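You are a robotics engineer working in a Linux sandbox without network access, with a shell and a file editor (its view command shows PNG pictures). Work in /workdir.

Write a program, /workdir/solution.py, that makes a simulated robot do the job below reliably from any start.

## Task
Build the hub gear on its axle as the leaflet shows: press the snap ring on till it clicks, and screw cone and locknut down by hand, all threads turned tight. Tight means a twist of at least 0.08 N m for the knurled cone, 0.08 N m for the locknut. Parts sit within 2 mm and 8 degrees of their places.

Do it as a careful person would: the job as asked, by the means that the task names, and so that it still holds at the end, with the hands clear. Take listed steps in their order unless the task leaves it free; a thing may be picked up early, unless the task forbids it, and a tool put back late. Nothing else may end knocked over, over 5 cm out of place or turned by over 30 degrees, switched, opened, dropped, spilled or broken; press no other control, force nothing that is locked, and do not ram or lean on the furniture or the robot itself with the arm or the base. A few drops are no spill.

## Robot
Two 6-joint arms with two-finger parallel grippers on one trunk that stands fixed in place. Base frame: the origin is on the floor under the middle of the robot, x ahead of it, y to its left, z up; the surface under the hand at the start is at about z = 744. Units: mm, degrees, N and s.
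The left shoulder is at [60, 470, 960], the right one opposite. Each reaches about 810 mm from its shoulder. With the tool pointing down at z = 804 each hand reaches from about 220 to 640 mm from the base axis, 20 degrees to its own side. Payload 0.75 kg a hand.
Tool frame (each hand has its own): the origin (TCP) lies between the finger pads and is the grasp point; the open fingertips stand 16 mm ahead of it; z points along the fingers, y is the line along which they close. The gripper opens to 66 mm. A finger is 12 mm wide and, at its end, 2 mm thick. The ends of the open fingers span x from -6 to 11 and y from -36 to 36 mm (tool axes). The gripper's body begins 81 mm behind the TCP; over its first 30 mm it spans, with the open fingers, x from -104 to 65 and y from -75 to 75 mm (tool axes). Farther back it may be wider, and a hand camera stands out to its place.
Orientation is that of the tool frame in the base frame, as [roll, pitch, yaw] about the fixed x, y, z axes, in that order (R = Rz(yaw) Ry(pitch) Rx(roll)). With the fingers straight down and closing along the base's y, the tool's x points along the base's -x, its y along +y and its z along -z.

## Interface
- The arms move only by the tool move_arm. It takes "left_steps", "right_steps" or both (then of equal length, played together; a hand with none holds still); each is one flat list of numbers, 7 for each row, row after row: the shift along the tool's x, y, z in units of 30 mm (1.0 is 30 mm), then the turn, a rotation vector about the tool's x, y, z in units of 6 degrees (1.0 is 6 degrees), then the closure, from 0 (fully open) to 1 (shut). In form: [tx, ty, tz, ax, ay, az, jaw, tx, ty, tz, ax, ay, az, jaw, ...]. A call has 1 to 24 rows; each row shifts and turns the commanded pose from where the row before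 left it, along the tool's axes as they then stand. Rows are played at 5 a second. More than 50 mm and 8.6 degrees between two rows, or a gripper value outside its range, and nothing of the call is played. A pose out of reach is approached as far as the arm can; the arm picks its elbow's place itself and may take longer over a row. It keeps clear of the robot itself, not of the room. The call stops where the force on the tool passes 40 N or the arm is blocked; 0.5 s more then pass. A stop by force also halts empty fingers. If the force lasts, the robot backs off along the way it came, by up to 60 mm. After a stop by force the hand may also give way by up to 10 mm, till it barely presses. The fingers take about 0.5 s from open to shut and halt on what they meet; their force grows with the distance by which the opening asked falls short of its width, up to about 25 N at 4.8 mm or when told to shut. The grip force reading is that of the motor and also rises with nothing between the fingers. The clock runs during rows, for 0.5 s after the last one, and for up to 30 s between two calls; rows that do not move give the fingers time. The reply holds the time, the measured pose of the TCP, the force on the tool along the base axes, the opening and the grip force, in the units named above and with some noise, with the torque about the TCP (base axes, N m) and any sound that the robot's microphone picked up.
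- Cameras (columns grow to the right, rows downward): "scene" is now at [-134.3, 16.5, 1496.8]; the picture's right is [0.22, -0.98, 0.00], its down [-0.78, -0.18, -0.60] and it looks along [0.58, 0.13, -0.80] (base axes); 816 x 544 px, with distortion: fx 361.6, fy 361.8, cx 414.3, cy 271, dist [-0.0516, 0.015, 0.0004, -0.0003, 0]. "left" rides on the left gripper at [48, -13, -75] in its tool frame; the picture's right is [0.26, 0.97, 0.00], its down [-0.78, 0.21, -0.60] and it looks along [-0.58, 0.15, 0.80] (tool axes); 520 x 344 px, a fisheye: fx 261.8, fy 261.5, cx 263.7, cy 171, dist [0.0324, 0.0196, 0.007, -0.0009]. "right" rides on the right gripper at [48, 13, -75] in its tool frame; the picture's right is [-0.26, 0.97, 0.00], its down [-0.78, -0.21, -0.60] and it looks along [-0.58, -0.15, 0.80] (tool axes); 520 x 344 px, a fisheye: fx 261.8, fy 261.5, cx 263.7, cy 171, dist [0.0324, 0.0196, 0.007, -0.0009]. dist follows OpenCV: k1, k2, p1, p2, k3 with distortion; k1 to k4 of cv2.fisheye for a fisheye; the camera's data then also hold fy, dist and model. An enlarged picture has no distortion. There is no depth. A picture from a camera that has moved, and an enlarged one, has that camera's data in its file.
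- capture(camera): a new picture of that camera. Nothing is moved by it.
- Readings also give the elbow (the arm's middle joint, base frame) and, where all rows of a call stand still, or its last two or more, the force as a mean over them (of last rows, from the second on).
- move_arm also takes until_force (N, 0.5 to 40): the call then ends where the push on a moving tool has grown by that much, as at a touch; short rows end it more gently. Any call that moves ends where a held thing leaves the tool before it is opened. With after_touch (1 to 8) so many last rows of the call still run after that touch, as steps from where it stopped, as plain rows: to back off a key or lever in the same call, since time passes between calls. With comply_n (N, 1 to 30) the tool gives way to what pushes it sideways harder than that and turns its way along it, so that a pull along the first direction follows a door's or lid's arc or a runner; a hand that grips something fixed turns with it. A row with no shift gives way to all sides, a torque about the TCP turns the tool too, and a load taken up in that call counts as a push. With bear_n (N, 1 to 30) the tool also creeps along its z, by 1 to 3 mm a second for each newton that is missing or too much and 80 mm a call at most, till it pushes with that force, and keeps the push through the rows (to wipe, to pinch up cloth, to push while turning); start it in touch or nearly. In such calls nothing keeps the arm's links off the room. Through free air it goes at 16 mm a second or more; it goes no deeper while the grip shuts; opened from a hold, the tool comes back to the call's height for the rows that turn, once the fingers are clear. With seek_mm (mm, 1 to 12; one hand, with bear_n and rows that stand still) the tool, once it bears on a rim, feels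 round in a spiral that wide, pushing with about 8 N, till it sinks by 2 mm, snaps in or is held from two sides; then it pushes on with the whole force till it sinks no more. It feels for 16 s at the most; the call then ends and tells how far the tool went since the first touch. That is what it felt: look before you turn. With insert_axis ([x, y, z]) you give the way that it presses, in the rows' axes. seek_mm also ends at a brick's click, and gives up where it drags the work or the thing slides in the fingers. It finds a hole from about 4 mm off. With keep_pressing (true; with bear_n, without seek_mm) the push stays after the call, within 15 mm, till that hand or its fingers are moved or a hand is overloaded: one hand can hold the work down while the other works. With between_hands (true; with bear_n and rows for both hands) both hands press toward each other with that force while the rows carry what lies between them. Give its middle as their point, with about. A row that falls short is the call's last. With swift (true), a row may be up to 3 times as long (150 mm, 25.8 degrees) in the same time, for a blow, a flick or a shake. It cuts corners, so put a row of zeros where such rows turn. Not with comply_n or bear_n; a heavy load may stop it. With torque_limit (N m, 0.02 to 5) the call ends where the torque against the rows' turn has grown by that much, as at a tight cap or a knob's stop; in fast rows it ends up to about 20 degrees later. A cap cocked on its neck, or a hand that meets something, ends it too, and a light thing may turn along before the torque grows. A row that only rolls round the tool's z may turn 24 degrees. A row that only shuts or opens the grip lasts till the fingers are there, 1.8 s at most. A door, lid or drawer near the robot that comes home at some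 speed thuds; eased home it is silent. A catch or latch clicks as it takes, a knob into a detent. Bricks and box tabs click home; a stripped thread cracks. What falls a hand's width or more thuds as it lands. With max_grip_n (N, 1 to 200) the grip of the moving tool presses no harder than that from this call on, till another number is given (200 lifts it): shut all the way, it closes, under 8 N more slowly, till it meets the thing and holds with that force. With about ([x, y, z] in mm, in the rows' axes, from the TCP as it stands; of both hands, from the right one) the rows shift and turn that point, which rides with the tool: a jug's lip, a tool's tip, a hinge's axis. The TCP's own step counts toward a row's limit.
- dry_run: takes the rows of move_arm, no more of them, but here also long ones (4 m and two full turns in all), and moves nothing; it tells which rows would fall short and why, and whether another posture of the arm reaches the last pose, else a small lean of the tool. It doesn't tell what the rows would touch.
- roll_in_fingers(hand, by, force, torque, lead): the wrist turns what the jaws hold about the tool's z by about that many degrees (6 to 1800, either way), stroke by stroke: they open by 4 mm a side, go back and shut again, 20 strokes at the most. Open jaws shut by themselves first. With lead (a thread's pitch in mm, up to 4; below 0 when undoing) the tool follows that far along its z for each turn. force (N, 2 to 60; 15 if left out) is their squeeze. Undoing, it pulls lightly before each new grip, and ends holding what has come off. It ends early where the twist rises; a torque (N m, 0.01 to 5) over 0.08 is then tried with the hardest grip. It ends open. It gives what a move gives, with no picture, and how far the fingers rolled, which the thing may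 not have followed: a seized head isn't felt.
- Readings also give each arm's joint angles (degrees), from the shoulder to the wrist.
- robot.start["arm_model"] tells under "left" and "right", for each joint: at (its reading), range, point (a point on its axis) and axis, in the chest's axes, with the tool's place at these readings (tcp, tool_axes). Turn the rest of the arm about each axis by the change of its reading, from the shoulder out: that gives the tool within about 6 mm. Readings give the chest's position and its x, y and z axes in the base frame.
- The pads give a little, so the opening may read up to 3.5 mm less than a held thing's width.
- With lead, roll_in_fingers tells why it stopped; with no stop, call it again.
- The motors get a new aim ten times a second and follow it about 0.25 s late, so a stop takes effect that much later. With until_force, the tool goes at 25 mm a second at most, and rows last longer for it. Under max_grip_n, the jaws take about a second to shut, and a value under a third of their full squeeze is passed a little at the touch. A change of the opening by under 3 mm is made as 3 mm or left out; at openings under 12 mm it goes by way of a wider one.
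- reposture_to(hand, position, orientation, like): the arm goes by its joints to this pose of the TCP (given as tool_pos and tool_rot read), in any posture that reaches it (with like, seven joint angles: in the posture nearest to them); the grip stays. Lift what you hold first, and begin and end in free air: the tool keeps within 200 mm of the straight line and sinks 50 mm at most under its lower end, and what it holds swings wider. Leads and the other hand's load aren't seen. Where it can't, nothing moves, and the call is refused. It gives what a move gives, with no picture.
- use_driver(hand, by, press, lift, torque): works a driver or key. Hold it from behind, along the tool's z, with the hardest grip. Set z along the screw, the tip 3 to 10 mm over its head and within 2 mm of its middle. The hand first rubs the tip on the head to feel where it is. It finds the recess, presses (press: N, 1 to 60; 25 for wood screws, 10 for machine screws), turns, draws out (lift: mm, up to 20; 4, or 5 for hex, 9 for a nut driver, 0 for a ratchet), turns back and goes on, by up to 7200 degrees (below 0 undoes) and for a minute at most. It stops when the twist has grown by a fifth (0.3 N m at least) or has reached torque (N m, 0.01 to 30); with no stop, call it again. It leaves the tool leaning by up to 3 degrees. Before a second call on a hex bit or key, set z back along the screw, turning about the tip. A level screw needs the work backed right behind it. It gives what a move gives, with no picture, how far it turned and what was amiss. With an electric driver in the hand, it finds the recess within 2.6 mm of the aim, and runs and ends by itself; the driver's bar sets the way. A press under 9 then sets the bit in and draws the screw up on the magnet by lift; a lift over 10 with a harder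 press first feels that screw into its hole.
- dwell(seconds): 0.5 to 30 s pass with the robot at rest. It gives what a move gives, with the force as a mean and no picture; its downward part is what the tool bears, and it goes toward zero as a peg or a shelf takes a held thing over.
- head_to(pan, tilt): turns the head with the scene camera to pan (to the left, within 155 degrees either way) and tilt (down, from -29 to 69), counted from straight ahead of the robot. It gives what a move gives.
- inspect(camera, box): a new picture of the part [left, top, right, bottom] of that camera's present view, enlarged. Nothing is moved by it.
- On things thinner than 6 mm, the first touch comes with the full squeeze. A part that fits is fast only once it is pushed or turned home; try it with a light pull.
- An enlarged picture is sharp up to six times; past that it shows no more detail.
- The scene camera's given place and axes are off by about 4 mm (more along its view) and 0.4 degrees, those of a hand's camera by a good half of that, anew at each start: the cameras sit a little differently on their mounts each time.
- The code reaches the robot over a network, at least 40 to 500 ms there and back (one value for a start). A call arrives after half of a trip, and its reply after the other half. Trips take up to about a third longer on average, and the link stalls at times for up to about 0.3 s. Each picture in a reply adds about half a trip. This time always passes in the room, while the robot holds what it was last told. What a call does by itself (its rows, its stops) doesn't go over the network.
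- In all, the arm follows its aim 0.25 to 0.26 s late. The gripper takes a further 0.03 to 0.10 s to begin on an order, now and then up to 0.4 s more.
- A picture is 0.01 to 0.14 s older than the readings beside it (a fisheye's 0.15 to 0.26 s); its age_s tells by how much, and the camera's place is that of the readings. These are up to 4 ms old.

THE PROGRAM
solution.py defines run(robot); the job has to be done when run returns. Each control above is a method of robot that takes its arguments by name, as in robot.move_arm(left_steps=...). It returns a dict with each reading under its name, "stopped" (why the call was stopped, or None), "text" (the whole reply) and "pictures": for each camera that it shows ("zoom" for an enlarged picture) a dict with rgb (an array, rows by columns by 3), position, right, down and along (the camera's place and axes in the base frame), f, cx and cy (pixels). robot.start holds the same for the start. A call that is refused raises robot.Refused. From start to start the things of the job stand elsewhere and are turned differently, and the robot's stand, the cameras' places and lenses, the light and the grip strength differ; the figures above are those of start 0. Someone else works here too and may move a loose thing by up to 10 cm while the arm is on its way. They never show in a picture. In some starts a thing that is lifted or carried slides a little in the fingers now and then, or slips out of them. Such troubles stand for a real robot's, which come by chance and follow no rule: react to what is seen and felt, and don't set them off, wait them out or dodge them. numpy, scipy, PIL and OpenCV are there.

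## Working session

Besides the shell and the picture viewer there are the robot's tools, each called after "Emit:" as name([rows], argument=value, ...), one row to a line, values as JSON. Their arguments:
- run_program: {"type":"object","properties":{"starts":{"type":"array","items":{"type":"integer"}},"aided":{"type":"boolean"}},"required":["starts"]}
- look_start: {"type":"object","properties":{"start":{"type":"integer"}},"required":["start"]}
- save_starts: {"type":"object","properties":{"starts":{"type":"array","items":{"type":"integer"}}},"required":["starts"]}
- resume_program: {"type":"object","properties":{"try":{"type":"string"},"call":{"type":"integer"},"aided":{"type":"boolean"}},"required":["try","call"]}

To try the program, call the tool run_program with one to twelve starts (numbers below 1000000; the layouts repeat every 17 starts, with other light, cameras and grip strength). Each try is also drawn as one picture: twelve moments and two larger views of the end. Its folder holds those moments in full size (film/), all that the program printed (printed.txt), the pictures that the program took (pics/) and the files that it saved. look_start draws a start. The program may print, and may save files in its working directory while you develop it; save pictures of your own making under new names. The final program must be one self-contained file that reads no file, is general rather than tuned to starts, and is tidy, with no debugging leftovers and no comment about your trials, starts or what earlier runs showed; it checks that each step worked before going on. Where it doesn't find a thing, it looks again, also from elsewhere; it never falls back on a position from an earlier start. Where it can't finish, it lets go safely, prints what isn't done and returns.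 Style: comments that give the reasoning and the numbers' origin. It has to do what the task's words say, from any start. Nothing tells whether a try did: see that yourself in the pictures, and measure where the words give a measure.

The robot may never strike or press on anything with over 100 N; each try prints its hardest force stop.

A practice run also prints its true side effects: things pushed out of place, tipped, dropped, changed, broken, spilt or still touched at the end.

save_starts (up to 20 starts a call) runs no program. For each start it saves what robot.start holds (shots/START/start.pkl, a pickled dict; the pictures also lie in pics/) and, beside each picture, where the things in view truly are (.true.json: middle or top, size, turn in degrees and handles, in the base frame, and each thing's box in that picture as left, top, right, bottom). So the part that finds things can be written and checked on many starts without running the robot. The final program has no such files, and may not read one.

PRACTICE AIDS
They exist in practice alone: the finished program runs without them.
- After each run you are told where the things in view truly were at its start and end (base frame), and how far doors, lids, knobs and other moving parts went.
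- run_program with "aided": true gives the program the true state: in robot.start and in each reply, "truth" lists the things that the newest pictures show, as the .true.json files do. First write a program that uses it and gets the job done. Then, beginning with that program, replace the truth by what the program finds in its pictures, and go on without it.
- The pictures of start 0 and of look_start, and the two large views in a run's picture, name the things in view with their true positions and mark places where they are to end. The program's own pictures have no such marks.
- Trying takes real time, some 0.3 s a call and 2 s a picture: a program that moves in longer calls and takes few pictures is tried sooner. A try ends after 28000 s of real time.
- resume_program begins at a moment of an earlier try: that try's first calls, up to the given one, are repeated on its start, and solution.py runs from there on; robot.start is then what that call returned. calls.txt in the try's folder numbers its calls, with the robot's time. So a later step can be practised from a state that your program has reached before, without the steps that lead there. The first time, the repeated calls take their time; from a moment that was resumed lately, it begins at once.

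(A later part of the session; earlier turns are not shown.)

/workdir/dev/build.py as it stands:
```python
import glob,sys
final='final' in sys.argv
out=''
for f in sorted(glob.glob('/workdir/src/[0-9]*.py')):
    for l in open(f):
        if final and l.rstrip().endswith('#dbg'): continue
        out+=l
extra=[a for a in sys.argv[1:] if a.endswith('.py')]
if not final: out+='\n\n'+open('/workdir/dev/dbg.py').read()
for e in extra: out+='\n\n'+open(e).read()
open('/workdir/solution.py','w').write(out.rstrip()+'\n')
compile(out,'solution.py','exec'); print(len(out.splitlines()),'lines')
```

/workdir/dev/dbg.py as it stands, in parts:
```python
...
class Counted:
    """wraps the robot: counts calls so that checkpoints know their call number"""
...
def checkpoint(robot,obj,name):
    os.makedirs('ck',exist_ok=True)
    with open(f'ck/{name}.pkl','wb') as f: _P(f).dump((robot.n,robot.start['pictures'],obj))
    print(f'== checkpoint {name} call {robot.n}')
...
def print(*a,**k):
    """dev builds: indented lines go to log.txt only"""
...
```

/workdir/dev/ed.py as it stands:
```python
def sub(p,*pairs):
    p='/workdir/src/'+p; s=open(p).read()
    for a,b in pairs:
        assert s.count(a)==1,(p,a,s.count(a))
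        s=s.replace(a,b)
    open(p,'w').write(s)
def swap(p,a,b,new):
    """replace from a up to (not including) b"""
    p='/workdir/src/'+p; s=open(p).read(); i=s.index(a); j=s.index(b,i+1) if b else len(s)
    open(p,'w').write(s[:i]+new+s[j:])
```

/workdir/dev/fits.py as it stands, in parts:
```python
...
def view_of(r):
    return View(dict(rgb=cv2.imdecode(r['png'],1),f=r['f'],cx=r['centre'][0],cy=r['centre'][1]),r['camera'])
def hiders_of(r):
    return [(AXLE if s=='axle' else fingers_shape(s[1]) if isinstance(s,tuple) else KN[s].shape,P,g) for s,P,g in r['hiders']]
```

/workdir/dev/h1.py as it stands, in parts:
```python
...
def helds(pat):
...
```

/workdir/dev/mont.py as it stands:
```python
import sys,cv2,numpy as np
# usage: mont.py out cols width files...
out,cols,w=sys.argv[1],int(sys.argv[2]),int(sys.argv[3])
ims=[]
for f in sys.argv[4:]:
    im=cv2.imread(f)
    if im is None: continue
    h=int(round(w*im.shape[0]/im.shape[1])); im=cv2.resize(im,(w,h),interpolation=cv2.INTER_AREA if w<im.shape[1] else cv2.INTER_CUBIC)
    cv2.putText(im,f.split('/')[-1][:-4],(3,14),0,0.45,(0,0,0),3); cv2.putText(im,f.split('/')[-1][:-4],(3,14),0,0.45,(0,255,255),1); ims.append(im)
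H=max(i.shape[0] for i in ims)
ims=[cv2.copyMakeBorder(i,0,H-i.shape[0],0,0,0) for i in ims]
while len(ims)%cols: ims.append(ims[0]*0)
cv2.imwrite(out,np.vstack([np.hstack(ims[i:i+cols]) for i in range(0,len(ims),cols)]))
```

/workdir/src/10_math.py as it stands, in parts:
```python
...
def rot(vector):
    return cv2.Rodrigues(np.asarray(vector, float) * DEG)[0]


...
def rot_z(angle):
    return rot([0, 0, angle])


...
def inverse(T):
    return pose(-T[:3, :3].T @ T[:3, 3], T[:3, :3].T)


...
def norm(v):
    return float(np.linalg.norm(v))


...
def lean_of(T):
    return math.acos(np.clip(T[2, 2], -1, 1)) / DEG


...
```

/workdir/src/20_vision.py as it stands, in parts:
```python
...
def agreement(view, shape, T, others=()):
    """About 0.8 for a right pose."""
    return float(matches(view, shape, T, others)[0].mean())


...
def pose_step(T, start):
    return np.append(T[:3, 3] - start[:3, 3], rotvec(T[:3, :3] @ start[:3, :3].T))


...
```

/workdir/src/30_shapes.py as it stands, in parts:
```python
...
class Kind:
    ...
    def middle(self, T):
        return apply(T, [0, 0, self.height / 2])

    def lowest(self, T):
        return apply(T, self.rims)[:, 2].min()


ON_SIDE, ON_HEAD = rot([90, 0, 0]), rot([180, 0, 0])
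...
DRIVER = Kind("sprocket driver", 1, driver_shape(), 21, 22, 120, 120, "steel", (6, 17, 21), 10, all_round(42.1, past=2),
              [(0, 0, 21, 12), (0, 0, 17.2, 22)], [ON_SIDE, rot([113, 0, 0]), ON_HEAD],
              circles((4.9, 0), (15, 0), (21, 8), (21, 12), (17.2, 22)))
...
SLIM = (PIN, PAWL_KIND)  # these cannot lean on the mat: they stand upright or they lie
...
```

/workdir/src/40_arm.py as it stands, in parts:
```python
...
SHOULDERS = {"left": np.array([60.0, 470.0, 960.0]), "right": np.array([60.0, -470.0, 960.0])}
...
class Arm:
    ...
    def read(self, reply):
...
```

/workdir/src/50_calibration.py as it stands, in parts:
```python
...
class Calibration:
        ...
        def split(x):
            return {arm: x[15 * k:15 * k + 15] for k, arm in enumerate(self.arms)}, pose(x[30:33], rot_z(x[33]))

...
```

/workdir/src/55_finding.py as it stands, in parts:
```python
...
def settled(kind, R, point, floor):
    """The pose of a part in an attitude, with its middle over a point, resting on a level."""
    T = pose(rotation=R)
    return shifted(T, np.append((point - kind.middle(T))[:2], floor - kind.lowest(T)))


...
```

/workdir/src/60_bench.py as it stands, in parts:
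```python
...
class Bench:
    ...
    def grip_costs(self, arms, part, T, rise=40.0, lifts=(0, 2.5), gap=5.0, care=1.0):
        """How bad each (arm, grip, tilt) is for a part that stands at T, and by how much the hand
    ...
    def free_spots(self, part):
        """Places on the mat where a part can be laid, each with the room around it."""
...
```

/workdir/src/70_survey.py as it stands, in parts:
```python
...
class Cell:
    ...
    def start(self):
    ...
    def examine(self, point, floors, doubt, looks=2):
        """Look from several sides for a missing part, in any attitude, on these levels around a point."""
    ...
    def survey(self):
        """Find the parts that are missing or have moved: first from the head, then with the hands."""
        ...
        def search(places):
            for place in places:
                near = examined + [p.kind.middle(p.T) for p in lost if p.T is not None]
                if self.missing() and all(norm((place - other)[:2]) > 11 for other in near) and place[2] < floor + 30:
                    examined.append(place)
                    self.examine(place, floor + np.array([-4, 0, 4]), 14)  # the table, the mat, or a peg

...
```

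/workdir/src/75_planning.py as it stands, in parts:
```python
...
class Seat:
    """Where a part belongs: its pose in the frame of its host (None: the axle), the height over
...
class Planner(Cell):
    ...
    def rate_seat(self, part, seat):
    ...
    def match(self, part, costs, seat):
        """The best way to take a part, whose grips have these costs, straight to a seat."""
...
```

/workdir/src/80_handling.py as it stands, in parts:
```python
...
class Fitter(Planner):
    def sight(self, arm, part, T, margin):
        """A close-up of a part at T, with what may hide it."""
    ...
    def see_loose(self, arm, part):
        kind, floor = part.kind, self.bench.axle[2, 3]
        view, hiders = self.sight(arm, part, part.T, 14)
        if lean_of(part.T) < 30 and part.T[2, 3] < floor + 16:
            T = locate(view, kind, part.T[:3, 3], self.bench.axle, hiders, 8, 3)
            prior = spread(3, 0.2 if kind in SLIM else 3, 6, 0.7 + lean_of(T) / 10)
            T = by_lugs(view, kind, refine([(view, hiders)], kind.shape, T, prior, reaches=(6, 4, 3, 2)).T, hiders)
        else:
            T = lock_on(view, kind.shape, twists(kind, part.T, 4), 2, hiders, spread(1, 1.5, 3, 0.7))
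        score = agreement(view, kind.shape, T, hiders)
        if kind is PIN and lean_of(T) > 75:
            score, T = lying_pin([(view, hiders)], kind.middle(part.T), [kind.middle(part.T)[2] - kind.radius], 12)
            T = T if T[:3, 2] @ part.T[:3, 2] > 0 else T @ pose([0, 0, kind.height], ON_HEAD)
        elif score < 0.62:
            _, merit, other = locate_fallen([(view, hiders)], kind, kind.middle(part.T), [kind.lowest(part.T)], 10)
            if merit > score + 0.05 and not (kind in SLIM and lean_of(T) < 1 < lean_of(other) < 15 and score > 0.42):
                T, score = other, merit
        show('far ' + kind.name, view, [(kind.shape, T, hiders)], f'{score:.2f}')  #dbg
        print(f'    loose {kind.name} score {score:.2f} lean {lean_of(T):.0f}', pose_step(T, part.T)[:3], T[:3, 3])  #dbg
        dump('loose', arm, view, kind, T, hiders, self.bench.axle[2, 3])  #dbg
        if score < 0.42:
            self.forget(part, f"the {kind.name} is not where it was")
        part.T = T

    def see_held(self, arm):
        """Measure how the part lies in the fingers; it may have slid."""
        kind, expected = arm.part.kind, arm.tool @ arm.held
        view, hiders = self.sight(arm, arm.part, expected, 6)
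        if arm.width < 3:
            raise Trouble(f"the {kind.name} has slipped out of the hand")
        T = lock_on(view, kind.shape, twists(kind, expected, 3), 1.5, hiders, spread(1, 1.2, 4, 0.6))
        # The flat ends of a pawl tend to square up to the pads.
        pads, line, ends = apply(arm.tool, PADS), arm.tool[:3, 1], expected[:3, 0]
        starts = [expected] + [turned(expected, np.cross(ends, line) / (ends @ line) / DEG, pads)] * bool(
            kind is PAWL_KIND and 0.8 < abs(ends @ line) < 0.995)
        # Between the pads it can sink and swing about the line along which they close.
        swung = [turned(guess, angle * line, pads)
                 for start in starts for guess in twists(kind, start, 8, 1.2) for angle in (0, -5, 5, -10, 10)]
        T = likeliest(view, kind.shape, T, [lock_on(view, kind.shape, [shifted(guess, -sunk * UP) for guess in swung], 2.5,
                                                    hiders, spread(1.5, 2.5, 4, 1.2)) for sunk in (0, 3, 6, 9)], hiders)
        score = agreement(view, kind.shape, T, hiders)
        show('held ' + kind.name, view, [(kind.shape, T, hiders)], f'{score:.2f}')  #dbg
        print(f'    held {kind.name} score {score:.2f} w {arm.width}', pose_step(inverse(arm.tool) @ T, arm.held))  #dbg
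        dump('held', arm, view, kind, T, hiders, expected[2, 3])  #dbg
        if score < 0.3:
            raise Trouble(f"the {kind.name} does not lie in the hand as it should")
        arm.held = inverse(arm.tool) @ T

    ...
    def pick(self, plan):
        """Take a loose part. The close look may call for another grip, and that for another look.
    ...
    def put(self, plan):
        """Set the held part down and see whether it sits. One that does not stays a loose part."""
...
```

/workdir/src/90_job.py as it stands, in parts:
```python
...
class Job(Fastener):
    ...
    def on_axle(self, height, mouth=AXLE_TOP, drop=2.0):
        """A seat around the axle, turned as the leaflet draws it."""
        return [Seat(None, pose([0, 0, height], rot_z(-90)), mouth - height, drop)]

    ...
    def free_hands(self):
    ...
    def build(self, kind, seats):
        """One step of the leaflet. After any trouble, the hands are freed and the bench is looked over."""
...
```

```bash
cd /workdir; cat > /tmp/e.py <<'EOF'
exec(open('/workdir/dev/ed.py').read())
sub('80_handling.py',
('''        if lean_of(part.T) < 30 and part.T[2, 3] < floor + 16:
''','''        standing = lean_of(part.T) < 30 and part.T[2, 3] < floor + 16
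        if standing:
'''),
('''kind.middle(part.T), [kind.lowest(part.T)], 10)
            if merit > score + 0.05 and not (kind in SLIM and lean_of(T) < 1 < lean_of(other) < 15 and score > 0.42):
                T, score = other, merit
''','''kind.middle(part.T), [kind.lowest(part.T)], 10,
                                            lambda T: lean_of(T) > 15 or not (standing and kind in SLIM))
            T, score = (other, merit) if merit > score + 0.05 else (T, score)
'''))
EOF
python3 /tmp/e.py && python3 dev/build.py; cat > dev/h3.py <<'EOF'
exec(open('/workdir/dev/h1.py').read().split("if __name__")[0])
from types import SimpleNamespace as NS
import builtins
show=dump=lambda *a,**k:None
P=builtins.print; print=lambda *a,**k:None
n=0
for pat in sys.argv[2:]:
    for r in helds(pat+'_*'):
        k=r['K']; st=r['step']
        lean=np.degrees(np.arccos(np.clip(r['T'][:3,2]@r['expected'][:3,2],-1,1)))
        if not (lean>2 or norm(st[:3])>1.5 or (k in SLIM and r['n']%int(sys.argv[1])==0)): continue
        view,hid=view_of(r),hiders_of(r)
        f=Fitter.__new__(Fitter); f.sight=lambda *a:(view,hid)
        arm=NS(part=NS(kind=k),tool=r['tool'],held=inverse(r['tool'])@r['expected'],width=r['width'])
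        try: f.see_held(arm)
        except Trouble as t: P(r['run'],r['n'],t); continue
        T=r['tool']@arm.held; d=pose_step(T,r['T']); n+=1
        if norm(d[:3])>0.7 or np.degrees(np.arccos(np.clip(r['T'][:3,2]@T[:3,2],-1,1)))>1.5:
            P(r['run'],r['n'],k.name,'old',st.round(1),'new',pose_step(arm.held,inverse(r['tool'])@r['expected']).round(1),f"{agreement(view,k.shape,r['T'],hid):.2f} {agreement(view,k.shape,T,hid):.2f}")
P(n)
EOF
export OMP_NUM_THREADS=1; (time python3 dev/h3.py 3 051 053 > /tmp/a.txt) 2>&1 | grep real & python3 dev/h3.py 3 052 > /tmp/b.txt; wait; cat /tmp/a.txt /tmp/b.txt
```

```text
2519 lines
real	0m40.800s
051_start1 25 planet pin old [-0.8 -0.2  1.6  1.4 -4.1  0.1] new [-0.1 -0.   0.2  0.   0.1 -0. ] 0.37 0.67
051_start4 102 pawl old [ 0.2  0.  -0.2  0.1  0.4  0.2] new [-0.2 -0.4  0.4  1.2 -0.3  0.7] 0.63 0.62
051_start6 30 planet pin old [-0.1 -0.4  0.2  0.8  0.6 -0.1] new [-0.2  0.3  0.3 -1.   0.   0.1] 0.54 0.58
051_start6 51 planet pin old [ 1.6  0.6  1.2  0.1  0.2 -2. ] new [ 1.7  0.1  1.1  0.   0.3 -0.4] 0.58 0.57
051_start6 114 pawl old [-0.1 -0.1  0.2  0.4 -0.1  0.3] new [-0.1  0.5  0.4 -1.5  0.4 -0.6] 0.68 0.69
051_start9 123 pawl old [ 0.1  0.  -0.1 -0.1  0.2  0.1] new [-0.5 -0.5  0.7  1.5 -0.8  0.8] 0.67 0.71
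053_start53 81 pawl old [ -3.4   0.2   1.4  -2.3 -11.2  -1.5] new [-0.1  0.   0.2  0.3 -0.  -0.4] 0.84 0.77
053_start54 18 planet pin old [-2.1 -1.1  2.4  2.9 -3.   1.4] new [-0.1 -0.2  0.6  0.7  0.2  1.6] 0.62 0.54
053_start54 19 planet pin old [-0.2 -0.7 -0.4  1.9 -1.1  0.7] new [ 0.7 -0.5 -2.2  1.8 -0.7  0.8] 0.68 0.73
053_start54 28 planet pin old [-0.3 -0.1  1.7 -0.1  1.8 -0.1] new [ 0.1  0.  -0.3  0.  -0.   0. ] 0.69 0.71
053_start54 82 pawl old [ -0.2   3.6  -0.3 -19.7   7.2  17.8] new [ -0.9   3.5   0.8 -20.1   6.2  17.2] 0.77 0.81
053_start58 71 pawl old [-0.9  0.4  0.6 -2.  -6.5 -1. ] new [ 0.7 -0.   0.7  0.4  0.2  0.1] 0.83 0.79
053_start59 18 planet pin old [ 0.   0.  -0.3 -0.   0.  -0. ] new [-1.3 -0.6  2.4 -0.3 -0.  -0.1] 0.70 0.68
053_start60 60 pawl old [-1.1 -0.9  1.3  3.  -1.6  1.5] new [ 0.1  0.  -0.2  0.2  0.1  0.2] 0.63 0.53
162
052_start37 14 planet pin old [ 1.2 -1.2  1.3  3.   4.8  1.3] new [ 0.  -0.2  0.1  0.5 -0.   0.3] 0.78 0.69
052_start37 18 planet pin old [-1.5 -1.4 -1.8  3.9 -6.6  3.3] new [ 0.3 -0.3  0.1  0.4  0.7  2.3] 0.67 0.49
052_start37 19 planet pin old [ 2.5 -0.2  1.5  0.6  8.8 -0. ] new [ 0.7 -0.1  0.9  0.3  3.2 -0.1] 0.64 0.67
052_start37 25 planet pin old [-0.6 -0.2  1.4  0.   0.6 -0. ] new [ 0.1  0.  -0.3 -0.1  0.1 -0. ] 0.53 0.59
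052_start37 40 planet pin old [ 3.5 -1.4  2.3  4.1 12.6  1.6] new [-0.   0.1 -0.2 -0.1 -0.1 -0.1] 0.81 0.72
052_start37 60 planet pin old [ 0.   0.1 -0.5 -0.  -0.5 -0. ] new [ -3.4  -0.4  -1.2   0.5 -10.7   0.5] 0.74 0.78
052_start44 19 planet pin old [ 0.3  0.   0.3 -0.7  9.4  0.6] new [ 0.   0.1 -0.1 -0.3 -0.1  0.1] 0.90 0.74
052_start44 21 planet pin old [ 1.3  0.1  0.7  0.1  0.  -0.1] new [ 0.1 -0.  -0.4  0.2 -0.  -0.1] 0.67 0.64
052_start45 23 planet pin old [ 1.9  1.2  1.1 -3.3  6.3 -1.4] new [-0.   0.   0.  -0.  -0.1 -0. ] 0.81 0.73
052_start47 27 planet pin old [ 0.2  0.1 -0.3 -0.2  0.1  0.1] new [-0.9  0.4  1.1 -1.8 -1.   0.7] 0.56 0.62
052_start50 26 planet pin old [-1.1  1.4 -0.6 -1.7 -0.4  0.6] new [-0.1  0.4  0.1 -1.   0.   0.4] 0.70 0.57
052_start51 15 planet pin old [-0.9  0.  -1.2 -0.7 -4.6  0. ] new [-0.1 -0.4  0.   1.1 -0.3 -0.4] 0.64 0.65
052_start51 21 planet pin old [ 0.1  0.  -0.2  0.1 -0.  -0.1] new [-0.2  0.6  0.1 -1.3 -0.4  0.8] 0.52 0.53
052_start52 22 planet pin old [ 0.9 -0.1  0.5  0.5  3.9 -0.3] new [ 0.   0.  -0.2 -0.1 -0.2  0. ] 0.47 0.72
114
```

```bash
cd /workdir; cat > /tmp/e.py <<'EOF'
exec(open('/workdir/dev/ed.py').read())
sub('80_handling.py',
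('''        kind, expected = arm.part.kind, arm.tool @ arm.held
        view, hiders = self.sight(arm, arm.part, expected, 6)
''','''        view, hiders = self.sight(arm, arm.part, arm.tool @ arm.held, 6)
        kind, expected = arm.part.kind, arm.tool @ arm.held  # the look has brought fresh readings
'''))
EOF
python3 /tmp/e.py; cat > dev/x52.py <<'EOF'
import re
def run(robot):
    robot=Counted(robot); job=Job(robot); job.start(); checkpoint(robot,job,'00')
    seed=int(re.search(r'start(\d+)',os.getcwd()).group(1))
    part=[p for p in job.bench.parts if p.kind is DRIVER][0]
    def lay(R):
        for _ in range(3):
            costs=job.bench.grip_costs(job.arms,part,part.T)[0]
            arm=job.arms[costs.min((1,2)).argmin()]
            spots=sorted(job.bench.free_spots(part),key=lambda s:40/min(s[1],30)+max(norm((s[0]-SHOULDERS[arm.side])[:2])-470,0)/40)
            seats=[Seat(None,inverse(job.bench.axle)@settled(DRIVER,rot_z(y)@R,p,p[2]),drop=2.0) for p,_ in spots[:30:10] for y in range(0,360,30)]
            plans=[job.match(part,costs,s) for s in seats if job.rate_seat(part,s)<np.inf]
            plan=min(plans,key=lambda p:p.cost); print('RESULT lay cost',round(plan.cost,1))
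            if plan.cost==np.inf: return
            plan=job.pick(plan)
            if plan: job.put(plan); return
    try:
        lay(ON_SIDE)
        if seed%3:
            job.free_hands(); job.survey(); print('RESULT lean',part.T is not None and round(lean_of(part.T)))
            lay(ON_HEAD)
        job.free_hands(); part.T=None; job.survey(); print('RESULT lean',part.T is not None and round(lean_of(part.T)))
        checkpoint(robot,job,'toppled')
        job.build(DRIVER,job.on_axle(54)); print('Done')
    except Trouble as t: print('Not done',t)
    job.free_hands()
EOF
python3 dev/build.py dev/x52.py
```

```text
2547 lines
```

Emit:
run_program(starts=[60,1,2,3,4,5])

```text
start 60: the program ran to its end; ended at 2576 s after 766 calls; force stops 0; side effects: none; picture: runs/054_start60/film.png
truly, at the start (base frame, mm): ball cage middle [385.0, 38.0, 753.0], turned -90.0 degrees; ball cage middle [385.0, -25.0, 753.0], turned -90.0 degrees; planet carrier middle [460.0, -12.0, 753.0], turned -90.0 degrees; planet pin middle [413.0, -161.0, 754.0], turned 153.0 degrees; planet gear middle [333.0, -64.0, 749.0], turned -104.0 degrees; planet pin middle [438.0, -180.0, 754.0], turned -46.0 degrees; planet gear middle [333.0, -152.0, 751.0], turned -98.0 degrees; planet pin middle [446.0, 41.0, 754.0], turned 59.0 degrees; planet gear middle [322.0, -198.0, 753.0], turned -90.0 degrees; gear ring middle [545.0, -27.0, 755.0], turned 96.0 degrees; pawl middle [332.0, -282.0, 750.0], turned -100.0 degrees; pawl middle [524.0, -210.0, 750.0], turned 126.0 degrees; bronze clutch middle [385.0, -88.0, 754.0], turned -90.0 degrees; ball ring middle [580.0, -109.0, 753.0], turned -1.0 degrees; sprocket driver middle [447.0, -250.0, 756.0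], turned -93.0 degrees; dust ring middle [542.0, -295.0, 753.0], turned -90.0 degrees
truly, at the end (base frame, mm): ball cage middle [385.0, 38.0, 753.0], turned -90.0 degrees; ball cage middle [385.0, -25.0, 753.0], turned -90.0 degrees; planet carrier middle [460.0, -12.0, 753.0], turned -90.0 degrees; planet pin middle [413.0, -161.0, 754.0], turned 153.0 degrees; planet gear middle [333.0, -64.0, 749.0], turned -104.0 degrees; planet pin middle [438.0, -180.0, 754.0], turned -46.0 degrees; planet gear middle [331.0, -141.0, 751.0], turned -68.0 degrees; planet pin middle [446.0, 41.0, 754.0], turned 59.0 degrees; planet gear middle [322.0, -198.0, 753.0], turned -90.0 degrees; gear ring middle [545.0, -27.0, 755.0], turned 96.0 degrees; pawl middle [332.0, -282.0, 750.0], turned -100.0 degrees; pawl middle [524.0, -210.0, 750.0], turned 126.0 degrees; bronze clutch middle [385.0, -88.0, 754.0], turned -90.0 degrees; ball ring middle [580.0, -109.0, 753.0], turned -1.0 degrees; sprocket driver middle [474.0, -328.0, 755.0], turned -43.0 degrees; dust ring middle [542.0, -295.0, 753.0], turned -90.0 degrees
RESULT lay cost 6.4
RESULT lean 180
T: the sprocket driver is not where it was.
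Not done the sprocket driver could not be fitted

start 1: the program ran to its end; ended at 2689 s after 840 calls; force stops 0; side effects: none; picture: runs/054_start1/film.png
truly, at the start (base frame, mm): ball cage middle [335.0, 138.0, 753.0], turned -87.0 degrees; ball cage middle [335.0, 75.0, 753.0], turned -90.0 degrees; planet carrier middle [410.0, 88.0, 753.0], turned -90.0 degrees; planet gear middle [304.0, 32.0, 749.0], turned -57.0 degrees; planet pin middle [309.0, -132.0, 754.0], turned -1.0 degrees; planet gear middle [322.0, -64.0, 749.0], turned -83.0 degrees; planet pin middle [359.0, -75.0, 754.0], turned 149.0 degrees; planet gear middle [286.0, -57.0, 749.0], turned -100.0 degrees; gear ring middle [533.0, 96.0, 755.0], turned -89.0 degrees; pawl middle [286.0, -166.0, 750.0], turned -98.0 degrees; pawl middle [430.0, -207.0, 750.0], turned -100.0 degrees; bronze clutch middle [374.0, 15.0, 750.0], turned -105.0 degrees; ball ring middle [526.0, 16.0, 753.0], turned 100.0 degrees; sprocket driver middle [426.0, -158.0, 755.0], turned -89.0 degrees; dust ring middle [492.0, -195.0, 753.0], turned -90.0 degrees; three-lug sprocket middle [538.0, -100.0, 755.0], turned -90.0 degrees
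truly, at the end (base frame, mm): ball cage middle [335.0, 138.0, 753.0], turned -87.0 degrees; ball cage middle [335.0, 75.0, 753.0], turned -90.0 degrees; planet carrier middle [410.0, 88.0, 753.0], turned -90.0 degrees; planet pin middle [479.0, 157.0, 754.0], turned 43.0 degrees; planet gear middle [304.0, 32.0, 749.0], turned -57.0 degrees; planet pin middle [309.0, -132.0, 754.0], turned -1.0 degrees; planet gear middle [322.0, -64.0, 749.0], turned -83.0 degrees; planet pin middle [359.0, -75.0, 754.0], turned 149.0 degrees; planet gear middle [286.0, -57.0, 749.0], turned -100.0 degrees; gear ring middle [533.0, 96.0, 755.0], turned -89.0 degrees; pawl middle [286.0, -166.0, 750.0], turned -98.0 degrees; pawl middle [456.0, -213.0, 747.0], turned -122.0 degrees; bronze clutch middle [374.0, 15.0, 750.0], turned -105.0 degrees; ball ring middle [526.0, 16.0, 753.0], turned 100.0 degrees; sprocket driver middle [414.0, -198.0, 755.0], turned 23.0 degrees; dust ring middle [492.0, -195.0, 753.0], turned -90.0 degrees
RESULT lay cost 6.0
RESULT lean 180
RESULT lay cost 1.6
RESULT lean 179
T: the sprocket driver is not where it was.
Not done the sprocket driver could not be fitted

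start 2: the program ran to its end; ended at 6538 s after 1911 calls; force stops 0; side effects: none; picture: runs/054_start2/film.png
truly, at the start (base frame, mm): ball cage middle [362.0, 82.0, 750.0], turned -82.0 degrees; ball cage middle [385.0, 25.0, 753.0], turned -90.0 degrees; planet carrier middle [460.0, 38.0, 753.0], turned -90.0 degrees; planet pin middle [402.0, -127.0, 754.0], turned -14.0 degrees; planet gear middle [332.0, -55.0, 751.0], turned -113.0 degrees; planet pin middle [426.0, -94.0, 754.0], turned -158.0 degrees; planet gear middle [322.0, -98.0, 753.0], turned -90.0 degrees; planet pin middle [479.0, -157.0, 754.0], turned 69.0 degrees; planet gear middle [328.0, -238.0, 749.0], turned -94.0 degrees; gear ring middle [561.0, 106.0, 755.0], turned 176.0 degrees; pawl middle [449.0, -155.0, 750.0], turned 59.0 degrees; bronze clutch middle [385.0, -38.0, 754.0], turned -90.0 degrees; ball ring middle [548.0, -44.0, 753.0], turned -87.0 degrees; sprocket driver middle [442.0, -216.0, 755.0], turned -90.0 degrees; dust ring middle [542.0, -245.0, 753.0], turned -90.0 degrees; three-lug sprocket middle [588.0, -150.0, 755.0], turned -90.0 degrees
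truly, at the end (base frame, mm): ball cage middle [362.0, 82.0, 750.0], turned -82.0 degrees; ball cage middle [385.0, 25.0, 753.0], turned -90.0 degrees; planet carrier middle [460.0, 38.0, 753.0], turned -90.0 degrees; planet pin middle [402.0, -127.0, 754.0], turned -14.0 degrees; planet gear middle [332.0, -55.0, 751.0], turned -113.0 degrees; planet pin middle [426.0, -94.0, 754.0], turned -158.0 degrees; planet gear middle [322.0, -98.0, 753.0], turned -90.0 degrees; planet pin middle [479.0, -157.0, 754.0], turned 69.0 degrees; planet gear middle [328.0, -238.0, 749.0], turned -94.0 degrees; gear ring middle [561.0, 106.0, 755.0], turned 176.0 degrees; pawl middle [516.0, -181.0, 750.0], turned 172.0 degrees; pawl middle [449.0, -155.0, 750.0], turned 59.0 degrees; bronze clutch middle [385.0, -38.0, 754.0], turned -90.0 degrees; ball ring middle [548.0, -44.0, 753.0], turned -87.0 degrees; sprocket driver middle [362.0, -213.0, 761.0], turned 103.0 degrees; dust ring middle [542.0, -245.0, 753.0], turned -90.0 degrees
RESULT lay cost 8.9
RESULT lean 179
RESULT lay cost 1.5
RESULT lean 180
T: the sprocket driver is not where it was.
T: no sprocket driver is to be seen.
T: no hand can take the sprocket driver to its place.
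Not done the sprocket driver could not be fitted

start 3: the program ran to its end; ended at 1936 s after 653 calls; force stops 0; side effects: none; picture: runs/054_start3/film.png
truly, at the start (base frame, mm): ball cage middle [435.0, 38.0, 753.0], turned -90.0 degrees; ball cage middle [435.0, -25.0, 753.0], turned -90.0 degrees; planet carrier middle [510.0, -12.0, 753.0], turned -90.0 degrees; planet gear middle [381.0, -60.0, 749.0], turned -104.0 degrees; planet gear middle [405.0, -120.0, 749.0], turned -87.0 degrees; planet pin middle [513.0, -278.0, 754.0], turned 53.0 degrees; planet gear middle [377.0, -186.0, 751.0], turned -97.0 degrees; gear ring middle [617.0, 31.0, 755.0], turned -104.0 degrees; pawl middle [384.0, -280.0, 750.0], turned 45.0 degrees; bronze clutch middle [450.0, -74.0, 750.0], turned -101.0 degrees; ball ring middle [638.0, -114.0, 753.0], turned -115.0 degrees; sprocket driver middle [511.0, -221.0, 755.0], turned -54.0 degrees; dust ring middle [592.0, -295.0, 753.0], turned -90.0 degrees; three-lug sprocket middle [638.0, -200.0, 755.0], turned -90.0 degrees; snap ring middle [435.0, -290.0, 755.0], turned -90.0 degrees; knurled cone middle [458.0, -138.0, 748.0], turned -108.0 degrees
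truly, at the end (base frame, mm): ball cage middle [435.0, 38.0, 753.0], turned -90.0 degrees; ball cage middle [435.0, -25.0, 753.0], turned -90.0 degrees; planet carrier middle [510.0, -12.0, 753.0], turned -90.0 degrees; planet gear middle [381.0, -60.0, 749.0], turned -104.0 degrees; planet gear middle [405.0, -120.0, 749.0], turned -87.0 degrees; planet pin middle [513.0, -278.0, 754.0], turned 53.0 degrees; planet gear middle [377.0, -186.0, 751.0], turned -97.0 degrees; gear ring middle [617.0, 31.0, 755.0], turned -104.0 degrees; pawl middle [559.0, -74.0, 750.0], turned -154.0 degrees; pawl middle [384.0, -280.0, 750.0], turned 45.0 degrees; bronze clutch middle [450.0, -74.0, 750.0], turned -101.0 degrees; ball ring middle [638.0, -114.0, 753.0], turned -115.0 degrees; sprocket driver middle [405.0, -242.0, 755.0], turned 166.0 degrees; dust ring middle [592.0, -295.0, 753.0], turned -90.0 degrees; three-lug sprocket middle [638.0, -200.0, 755.0], turned -90.0 degrees; snap ring middle [435.0, -291.0, 755.0], turned -90.0 degrees
RESULT lay cost 5.8
RESULT lean 179
T: the sprocket driver is not where it was.
Not done the sprocket driver could not be fitted

start 4: the program ran to its end; ended at 2656 s after 836 calls; force stops 0; side effects: none; picture: runs/054_start4/film.png
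truly, at the start (base frame, mm): ball cage middle [285.0, 138.0, 753.0], turned -90.0 degrees; ball cage middle [285.0, 75.0, 753.0], turned -90.0 degrees; planet carrier middle [360.0, 88.0, 753.0], turned -90.0 degrees; planet pin middle [274.0, -106.0, 754.0], turned -51.0 degrees; planet gear middle [235.0, 68.0, 749.0], turned -74.0 degrees; planet gear middle [233.0, 24.0, 749.0], turned -72.0 degrees; planet gear middle [242.0, -82.0, 749.0], turned -93.0 degrees; gear ring middle [448.0, 133.0, 755.0], turned -90.0 degrees; pawl middle [206.0, -183.0, 750.0], turned 19.0 degrees; pawl middle [350.0, -168.0, 750.0], turned 55.0 degrees; bronze clutch middle [325.0, 30.0, 750.0], turned -76.0 degrees; ball ring middle [451.0, -10.0, 753.0], turned -103.0 degrees; sprocket driver middle [402.0, -124.0, 755.0], turned -73.0 degrees; dust ring middle [442.0, -195.0, 753.0], turned -90.0 degrees; three-lug sprocket middle [488.0, -100.0, 755.0], turned -90.0 degrees; snap ring middle [285.0, -190.0, 755.0], turned -90.0 degrees
truly, at the end (base frame, mm): ball cage middle [285.0, 138.0, 753.0], turned -90.0 degrees; ball cage middle [285.0, 75.0, 753.0], turned -90.0 degrees; planet carrier middle [360.0, 88.0, 753.0], turned -90.0 degrees; planet pin middle [274.0, -106.0, 754.0], turned -51.0 degrees; planet gear middle [235.0, 68.0, 749.0], turned -74.0 degrees; planet gear middle [233.0, 24.0, 749.0], turned -72.0 degrees; planet gear middle [242.0, -82.0, 749.0], turned -93.0 degrees; gear ring middle [448.0, 133.0, 755.0], turned -90.0 degrees; pawl middle [206.0, -183.0, 750.0], turned 19.0 degrees; pawl middle [350.0, -168.0, 750.0], turned 55.0 degrees; bronze clutch middle [325.0, 30.0, 750.0], turned -76.0 degrees; ball ring middle [451.0, -10.0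, 753.0], turned -103.0 degrees; sprocket driver middle [371.0, -205.0, 755.0], turned -68.0 degrees; dust ring middle [411.0, -156.0, 745.0], turned -128.0 degrees; three-lug sprocket middle [488.0, -100.0, 755.0], turned -90.0 degrees; snap ring middle [285.0, -190.0, 755.0], turned -90.0 degrees
RESULT lay cost 6.5
RESULT lean 180
RESULT lay cost 1.6
RESULT lean 180
T: the sprocket driver is not where it was.
Not done the sprocket driver could not be fitted

start 5: the program ran to its end; ended at 2181 s after 705 calls; force stops 0; side effects: none; picture: runs/054_start5/film.png
truly, at the start (base frame, mm): ball cage middle [385.0, 88.0, 753.0], turned -90.0 degrees; ball cage middle [341.0, 28.0, 747.0], turned -87.0 degrees; planet carrier middle [460.0, 37.0, 753.0], turned -96.0 degrees; planet gear middle [323.0, -36.0, 751.0], turned -94.0 degrees; planet pin middle [424.0, -147.0, 754.0], turned -28.0 degrees; planet gear middle [345.0, -183.0, 749.0], turned -96.0 degrees; planet gear middle [322.0, -148.0, 753.0], turned -90.0 degrees; gear ring middle [541.0, 84.0, 755.0], turned -99.0 degrees; pawl middle [477.0, -233.0, 750.0], turned 79.0 degrees; pawl middle [536.0, -148.0, 750.0], turned -147.0 degrees; bronze clutch middle [377.0, -20.0, 752.0], turned -86.0 degrees; ball ring middle [587.0, -9.0, 753.0], turned 23.0 degrees; sprocket driver middle [477.0, -159.0, 755.0], turned -102.0 degrees; dust ring middle [542.0, -245.0, 753.0], turned -90.0 degrees; three-lug sprocket middle [588.0, -150.0, 755.0], turned -90.0 degrees; snap ring middle [385.0, -240.0, 755.0], turned -90.0 degrees
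truly, at the end (base frame, mm): ball cage middle [385.0, 88.0, 753.0], turned -90.0 degrees; ball cage middle [341.0, 28.0, 747.0], turned -87.0 degrees; planet carrier middle [460.0, 37.0, 753.0], turned -96.0 degrees; planet gear middle [323.0, -36.0, 751.0], turned -94.0 degrees; planet pin middle [424.0, -147.0, 754.0], turned -28.0 degrees; planet gear middle [345.0, -183.0, 749.0], turned -96.0 degrees; planet pin middle [450.0, 90.0, 754.0], turned -145.0 degrees; planet gear middle [322.0, -148.0, 753.0], turned -90.0 degrees; gear ring middle [541.0, 84.0, 755.0], turned -99.0 degrees; pawl middle [486.0, -234.0, 747.0], turned 80.0 degrees; pawl middle [536.0, -148.0, 750.0], turned -147.0 degrees; bronze clutch middle [377.0, -20.0, 752.0], turned -86.0 degrees; ball ring middle [587.0, -9.0, 753.0], turned 23.0 degrees; sprocket driver middle [451.0, -264.0, 755.0], turned -54.0 degrees; dust ring middle [542.0, -245.0, 753.0], turned -90.0 degrees; three-lug sprocket middle [588.0, -150.0, 755.0], turned -90.0 degrees
RESULT lay cost 7.6
RESULT lean 180
RESULT lay cost 1.5
RESULT lean 180
T: the sprocket driver is not where it was.
Not done the sprocket driver could not be fitted
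```

```bash
cd /workdir; python3 - <<'EOF'
s=open('dev/x52.py').read()
i=s.index('    try:\n        lay(ON_SIDE)')
s=s[:i]+'''    try:
        for lean in ((70,76,80,84,88),(73,78,82,86))[seed%2]:
            lay(rot([lean,0,0]))
            held=lean_of(part.T); place=DRIVER.middle(part.T); part.T=None
            job.examine(place,job.bench.axle[2,3]+np.array([-4,0,4]),20)
            print('RESULT lean',lean,round(held),'->',part.T is not None and round(lean_of(part.T)))
            if part.T is None or lean_of(part.T)>30: break
    except Trouble as t: print('Not done',t)
    job.free_hands()
'''
open('dev/x53.py','w').write(s)
EOF
python3 dev/build.py dev/x53.py
```

```text
2546 lines
```

Emit:
run_program(starts=[2,3,4,5])

```text
start 2: the program ran to its end; ended at 383 s after 169 calls; force stops 0; side effects: none; picture: runs/055_start2/film.png
truly, at the start (base frame, mm): ball cage middle [362.0, 82.0, 750.0], turned -82.0 degrees; ball cage middle [385.0, 25.0, 753.0], turned -90.0 degrees; planet carrier middle [460.0, 38.0, 753.0], turned -90.0 degrees; planet pin middle [402.0, -127.0, 754.0], turned -14.0 degrees; planet gear middle [332.0, -55.0, 751.0], turned -113.0 degrees; planet pin middle [426.0, -94.0, 754.0], turned -158.0 degrees; planet gear middle [322.0, -98.0, 753.0], turned -90.0 degrees; planet pin middle [479.0, -157.0, 754.0], turned 69.0 degrees; planet gear middle [328.0, -238.0, 749.0], turned -94.0 degrees; gear ring middle [561.0, 106.0, 755.0], turned 176.0 degrees; pawl middle [449.0, -155.0, 750.0], turned 59.0 degrees; bronze clutch middle [385.0, -38.0, 754.0], turned -90.0 degrees; ball ring middle [548.0, -44.0, 753.0], turned -87.0 degrees; sprocket driver middle [442.0, -216.0, 755.0], turned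 -90.0 degrees; dust ring middle [542.0, -245.0, 753.0], turned -90.0 degrees; three-lug sprocket middle [588.0, -150.0, 755.0], turned -90.0 degrees
truly, at the end (base frame, mm): ball cage middle [362.0, 82.0, 750.0], turned -82.0 degrees; ball cage middle [385.0, 25.0, 753.0], turned -90.0 degrees; planet carrier middle [460.0, 38.0, 753.0], turned -90.0 degrees; planet pin middle [402.0, -127.0, 754.0], turned -14.0 degrees; planet gear middle [332.0, -55.0, 751.0], turned -113.0 degrees; planet pin middle [426.0, -94.0, 754.0], turned -158.0 degrees; planet gear middle [322.0, -98.0, 753.0], turned -90.0 degrees; planet pin middle [479.0, -157.0, 754.0], turned 69.0 degrees; planet gear middle [328.0, -238.0, 749.0], turned -94.0 degrees; gear ring middle [561.0, 106.0, 755.0], turned 176.0 degrees; pawl middle [449.0, -155.0, 750.0], turned 59.0 degrees; bronze clutch middle [385.0, -38.0, 754.0], turned -90.0 degrees; ball ring middle [548.0, -44.0, 753.0], turned -87.0 degrees; sprocket driver middle [422.0, -223.0, 755.0], turned -126.0 degrees; dust ring middle [542.0, -245.0, 753.0], turned -90.0 degrees; three-lug sprocket middle [588.0, -150.0, 755.0], turned -90.0 degrees
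RESULT lay cost 5.0
RESULT lean 70 70 -> 0
RESULT lay cost 5.8
RESULT lean 76 76 -> False

start 3: the program ran to its end; ended at 357 s after 169 calls; force stops 0; side effects: none; picture: runs/055_start3/film.png
truly, at the start (base frame, mm): ball cage middle [435.0, 38.0, 753.0], turned -90.0 degrees; ball cage middle [435.0, -25.0, 753.0], turned -90.0 degrees; planet carrier middle [510.0, -12.0, 753.0], turned -90.0 degrees; planet gear middle [381.0, -60.0, 749.0], turned -104.0 degrees; planet gear middle [405.0, -120.0, 749.0], turned -87.0 degrees; planet pin middle [513.0, -278.0, 754.0], turned 53.0 degrees; planet gear middle [377.0, -186.0, 751.0], turned -97.0 degrees; gear ring middle [617.0, 31.0, 755.0], turned -104.0 degrees; pawl middle [384.0, -280.0, 750.0], turned 45.0 degrees; bronze clutch middle [450.0, -74.0, 750.0], turned -101.0 degrees; ball ring middle [638.0, -114.0, 753.0], turned -115.0 degrees; sprocket driver middle [511.0, -221.0, 755.0], turned -54.0 degrees; dust ring middle [592.0, -295.0, 753.0], turned -90.0 degrees; three-lug sprocket middle [638.0, -200.0, 755.0], turned -90.0 degrees; snap ring middle [435.0, -290.0, 755.0], turned -90.0 degrees; knurled cone middle [458.0, -138.0, 748.0], turned -108.0 degrees
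truly, at the end (base frame, mm): ball cage middle [435.0, 38.0, 753.0], turned -90.0 degrees; ball cage middle [435.0, -25.0, 753.0], turned -90.0 degrees; planet carrier middle [510.0, -12.0, 753.0], turned -90.0 degrees; planet gear middle [381.0, -60.0, 749.0], turned -104.0 degrees; planet gear middle [405.0, -120.0, 749.0], turned -87.0 degrees; planet pin middle [513.0, -278.0, 754.0], turned 53.0 degrees; planet gear middle [377.0, -186.0, 751.0], turned -97.0 degrees; gear ring middle [617.0, 31.0, 755.0], turned -104.0 degrees; pawl middle [559.0, -74.0, 750.0], turned -154.0 degrees; pawl middle [384.0, -280.0, 750.0], turned 45.0 degrees; bronze clutch middle [450.0, -74.0, 750.0], turned -101.0 degrees; ball ring middle [638.0, -114.0, 753.0], turned -115.0 degrees; sprocket driver middle [357.0, -230.0, 755.0], turned 87.0 degrees; dust ring middle [592.0, -295.0, 753.0], turned -90.0 degrees; three-lug sprocket middle [638.0, -200.0, 755.0], turned -90.0 degrees; snap ring middle [435.0, -290.0, 755.0], turned -90.0 degrees
RESULT lay cost 4.4
RESULT lean 73 73 -> 0
RESULT lay cost 4.8
RESULT lean 78 78 -> False

start 4: the program ran to its end; ended at 259 s after 114 calls; force stops 0; side effects: none; picture: runs/055_start4/film.png
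truly, at the start (base frame, mm): ball cage middle [285.0, 138.0, 753.0], turned -90.0 degrees; ball cage middle [285.0, 75.0, 753.0], turned -90.0 degrees; planet carrier middle [360.0, 88.0, 753.0], turned -90.0 degrees; planet pin middle [274.0, -106.0, 754.0], turned -51.0 degrees; planet gear middle [235.0, 68.0, 749.0], turned -74.0 degrees; planet gear middle [233.0, 24.0, 749.0], turned -72.0 degrees; planet gear middle [242.0, -82.0, 749.0], turned -93.0 degrees; gear ring middle [448.0, 133.0, 755.0], turned -90.0 degrees; pawl middle [206.0, -183.0, 750.0], turned 19.0 degrees; pawl middle [350.0, -168.0, 750.0], turned 55.0 degrees; bronze clutch middle [325.0, 30.0, 750.0], turned -76.0 degrees; ball ring middle [451.0, -10.0, 753.0], turned -103.0 degrees; sprocket driver middle [402.0, -124.0, 755.0], turned -73.0 degrees; dust ring middle [442.0, -195.0, 753.0], turned -90.0 degrees; three-lug sprocket middle [488.0, -100.0, 755.0], turned -90.0 degrees; snap ring middle [285.0, -190.0, 755.0], turned -90.0 degrees
truly, at the end (base frame, mm): ball cage middle [285.0, 138.0, 753.0], turned -90.0 degrees; ball cage middle [285.0, 75.0, 753.0], turned -90.0 degrees; planet carrier middle [360.0, 88.0, 753.0], turned -90.0 degrees; planet pin middle [274.0, -106.0, 754.0], turned -51.0 degrees; planet gear middle [235.0, 68.0, 749.0], turned -74.0 degrees; planet pin middle [500.0, 117.0, 754.0], turned 113.0 degrees; planet gear middle [233.0, 24.0, 749.0], turned -72.0 degrees; planet gear middle [242.0, -82.0, 749.0], turned -93.0 degrees; gear ring middle [448.0, 133.0, 755.0], turned -90.0 degrees; pawl middle [206.0, -183.0, 750.0], turned 19.0 degrees; pawl middle [350.0, -168.0, 750.0], turned 55.0 degrees; bronze clutch middle [325.0, 30.0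, 750.0], turned -76.0 degrees; ball ring middle [451.0, -10.0, 753.0], turned -103.0 degrees; sprocket driver middle [333.0, -107.0, 755.0], turned -72.0 degrees; dust ring middle [442.0, -195.0, 753.0], turned -90.0 degrees; three-lug sprocket middle [488.0, -100.0, 755.0], turned -90.0 degrees
RESULT lay cost 4.2
Not done the sprocket driver is not where it was

start 5: the program ran to its end; ended at 376 s after 172 calls; force stops 0; side effects: none; picture: runs/055_start5/film.png
truly, at the start (base frame, mm): ball cage middle [385.0, 88.0, 753.0], turned -90.0 degrees; ball cage middle [341.0, 28.0, 747.0], turned -87.0 degrees; planet carrier middle [460.0, 37.0, 753.0], turned -96.0 degrees; planet gear middle [323.0, -36.0, 751.0], turned -94.0 degrees; planet pin middle [424.0, -147.0, 754.0], turned -28.0 degrees; planet gear middle [345.0, -183.0, 749.0], turned -96.0 degrees; planet gear middle [322.0, -148.0, 753.0], turned -90.0 degrees; gear ring middle [541.0, 84.0, 755.0], turned -99.0 degrees; pawl middle [477.0, -233.0, 750.0], turned 79.0 degrees; pawl middle [536.0, -148.0, 750.0], turned -147.0 degrees; bronze clutch middle [377.0, -20.0, 752.0], turned -86.0 degrees; ball ring middle [587.0, -9.0, 753.0], turned 23.0 degrees; sprocket driver middle [477.0, -159.0, 755.0], turned -102.0 degrees; dust ring middle [542.0, -245.0, 753.0], turned -90.0 degrees; three-lug sprocket middle [588.0, -150.0, 755.0], turned -90.0 degrees; snap ring middle [385.0, -240.0, 755.0], turned -90.0 degrees
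truly, at the end (base frame, mm): ball cage middle [385.0, 88.0, 753.0], turned -90.0 degrees; ball cage middle [341.0, 28.0, 747.0], turned -87.0 degrees; planet carrier middle [460.0, 37.0, 753.0], turned -96.0 degrees; planet gear middle [323.0, -36.0, 751.0], turned -94.0 degrees; planet pin middle [424.0, -147.0, 754.0], turned -28.0 degrees; planet gear middle [345.0, -183.0, 749.0], turned -96.0 degrees; planet pin middle [450.0, 90.0, 754.0], turned -145.0 degrees; planet gear middle [322.0, -148.0, 753.0], turned -90.0 degrees; gear ring middle [541.0, 84.0, 755.0], turned -99.0 degrees; pawl middle [477.0, -233.0, 750.0], turned 79.0 degrees; pawl middle [536.0, -148.0, 750.0], turned -147.0 degrees; bronze clutch middle [377.0, -20.0, 752.0], turned -86.0 degrees; ball ring middle [587.0, -9.0, 753.0], turned 23.0 degrees; sprocket driver middle [494.0, -200.0, 755.0], turned 0.0 degrees; dust ring middle [542.0, -245.0, 753.0], turned -90.0 degrees; three-lug sprocket middle [588.0, -150.0, 755.0], turned -90.0 degrees
RESULT lay cost 5.0
RESULT lean 73 73 -> 0
RESULT lay cost 4.9
RESULT lean 78 78 -> False
```

```bash
cd /workdir; python3 dev/mont.py /tmp/m.png 3 500 $(for s in 2 3 5; do ls runs/055_start$s/dbg/*examine* | tail -1; done) $(for s in 2 3 5; do ls runs/055_start$s/dbg/*held* | tail -1; done); grep -h -E "pick|held|attempt|sink" runs/055_start3/log.txt
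```

```text
  pick sprocket driver right cost 4.4 b 30 tilt 38 turn 240 lift 0.0 slope 0
    held sprocket driver score 0.80 w 40.7 [-0.19  0.26 -0.43 -0.42  0.11  0.42]
    held sprocket driver score 0.78 w 40.7 [ 0.04  0.02  0.08 -0.08  0.15  0.03]
    sink -1:0.0 -2:0.9 [ 0.25 -0.33]
    attempt 0: above -1.6 lift 0.0 mouth 0
  pick sprocket driver right cost 4.8 b 90 tilt -34 turn 0 lift 0.0 slope 0
    held sprocket driver score 0.83 w 40.7 [ 0.21  0.2   0.15 -0.09  0.19 -0.05]
    held sprocket driver score 0.69 w 40.7 [-0.04 -0.   -0.37  0.16 -0.71 -0.03]
    sink 0:0.0 -2:1.4 [0.19 0.19]
    attempt 0: above -1.1 lift 0.0 mouth 0
```

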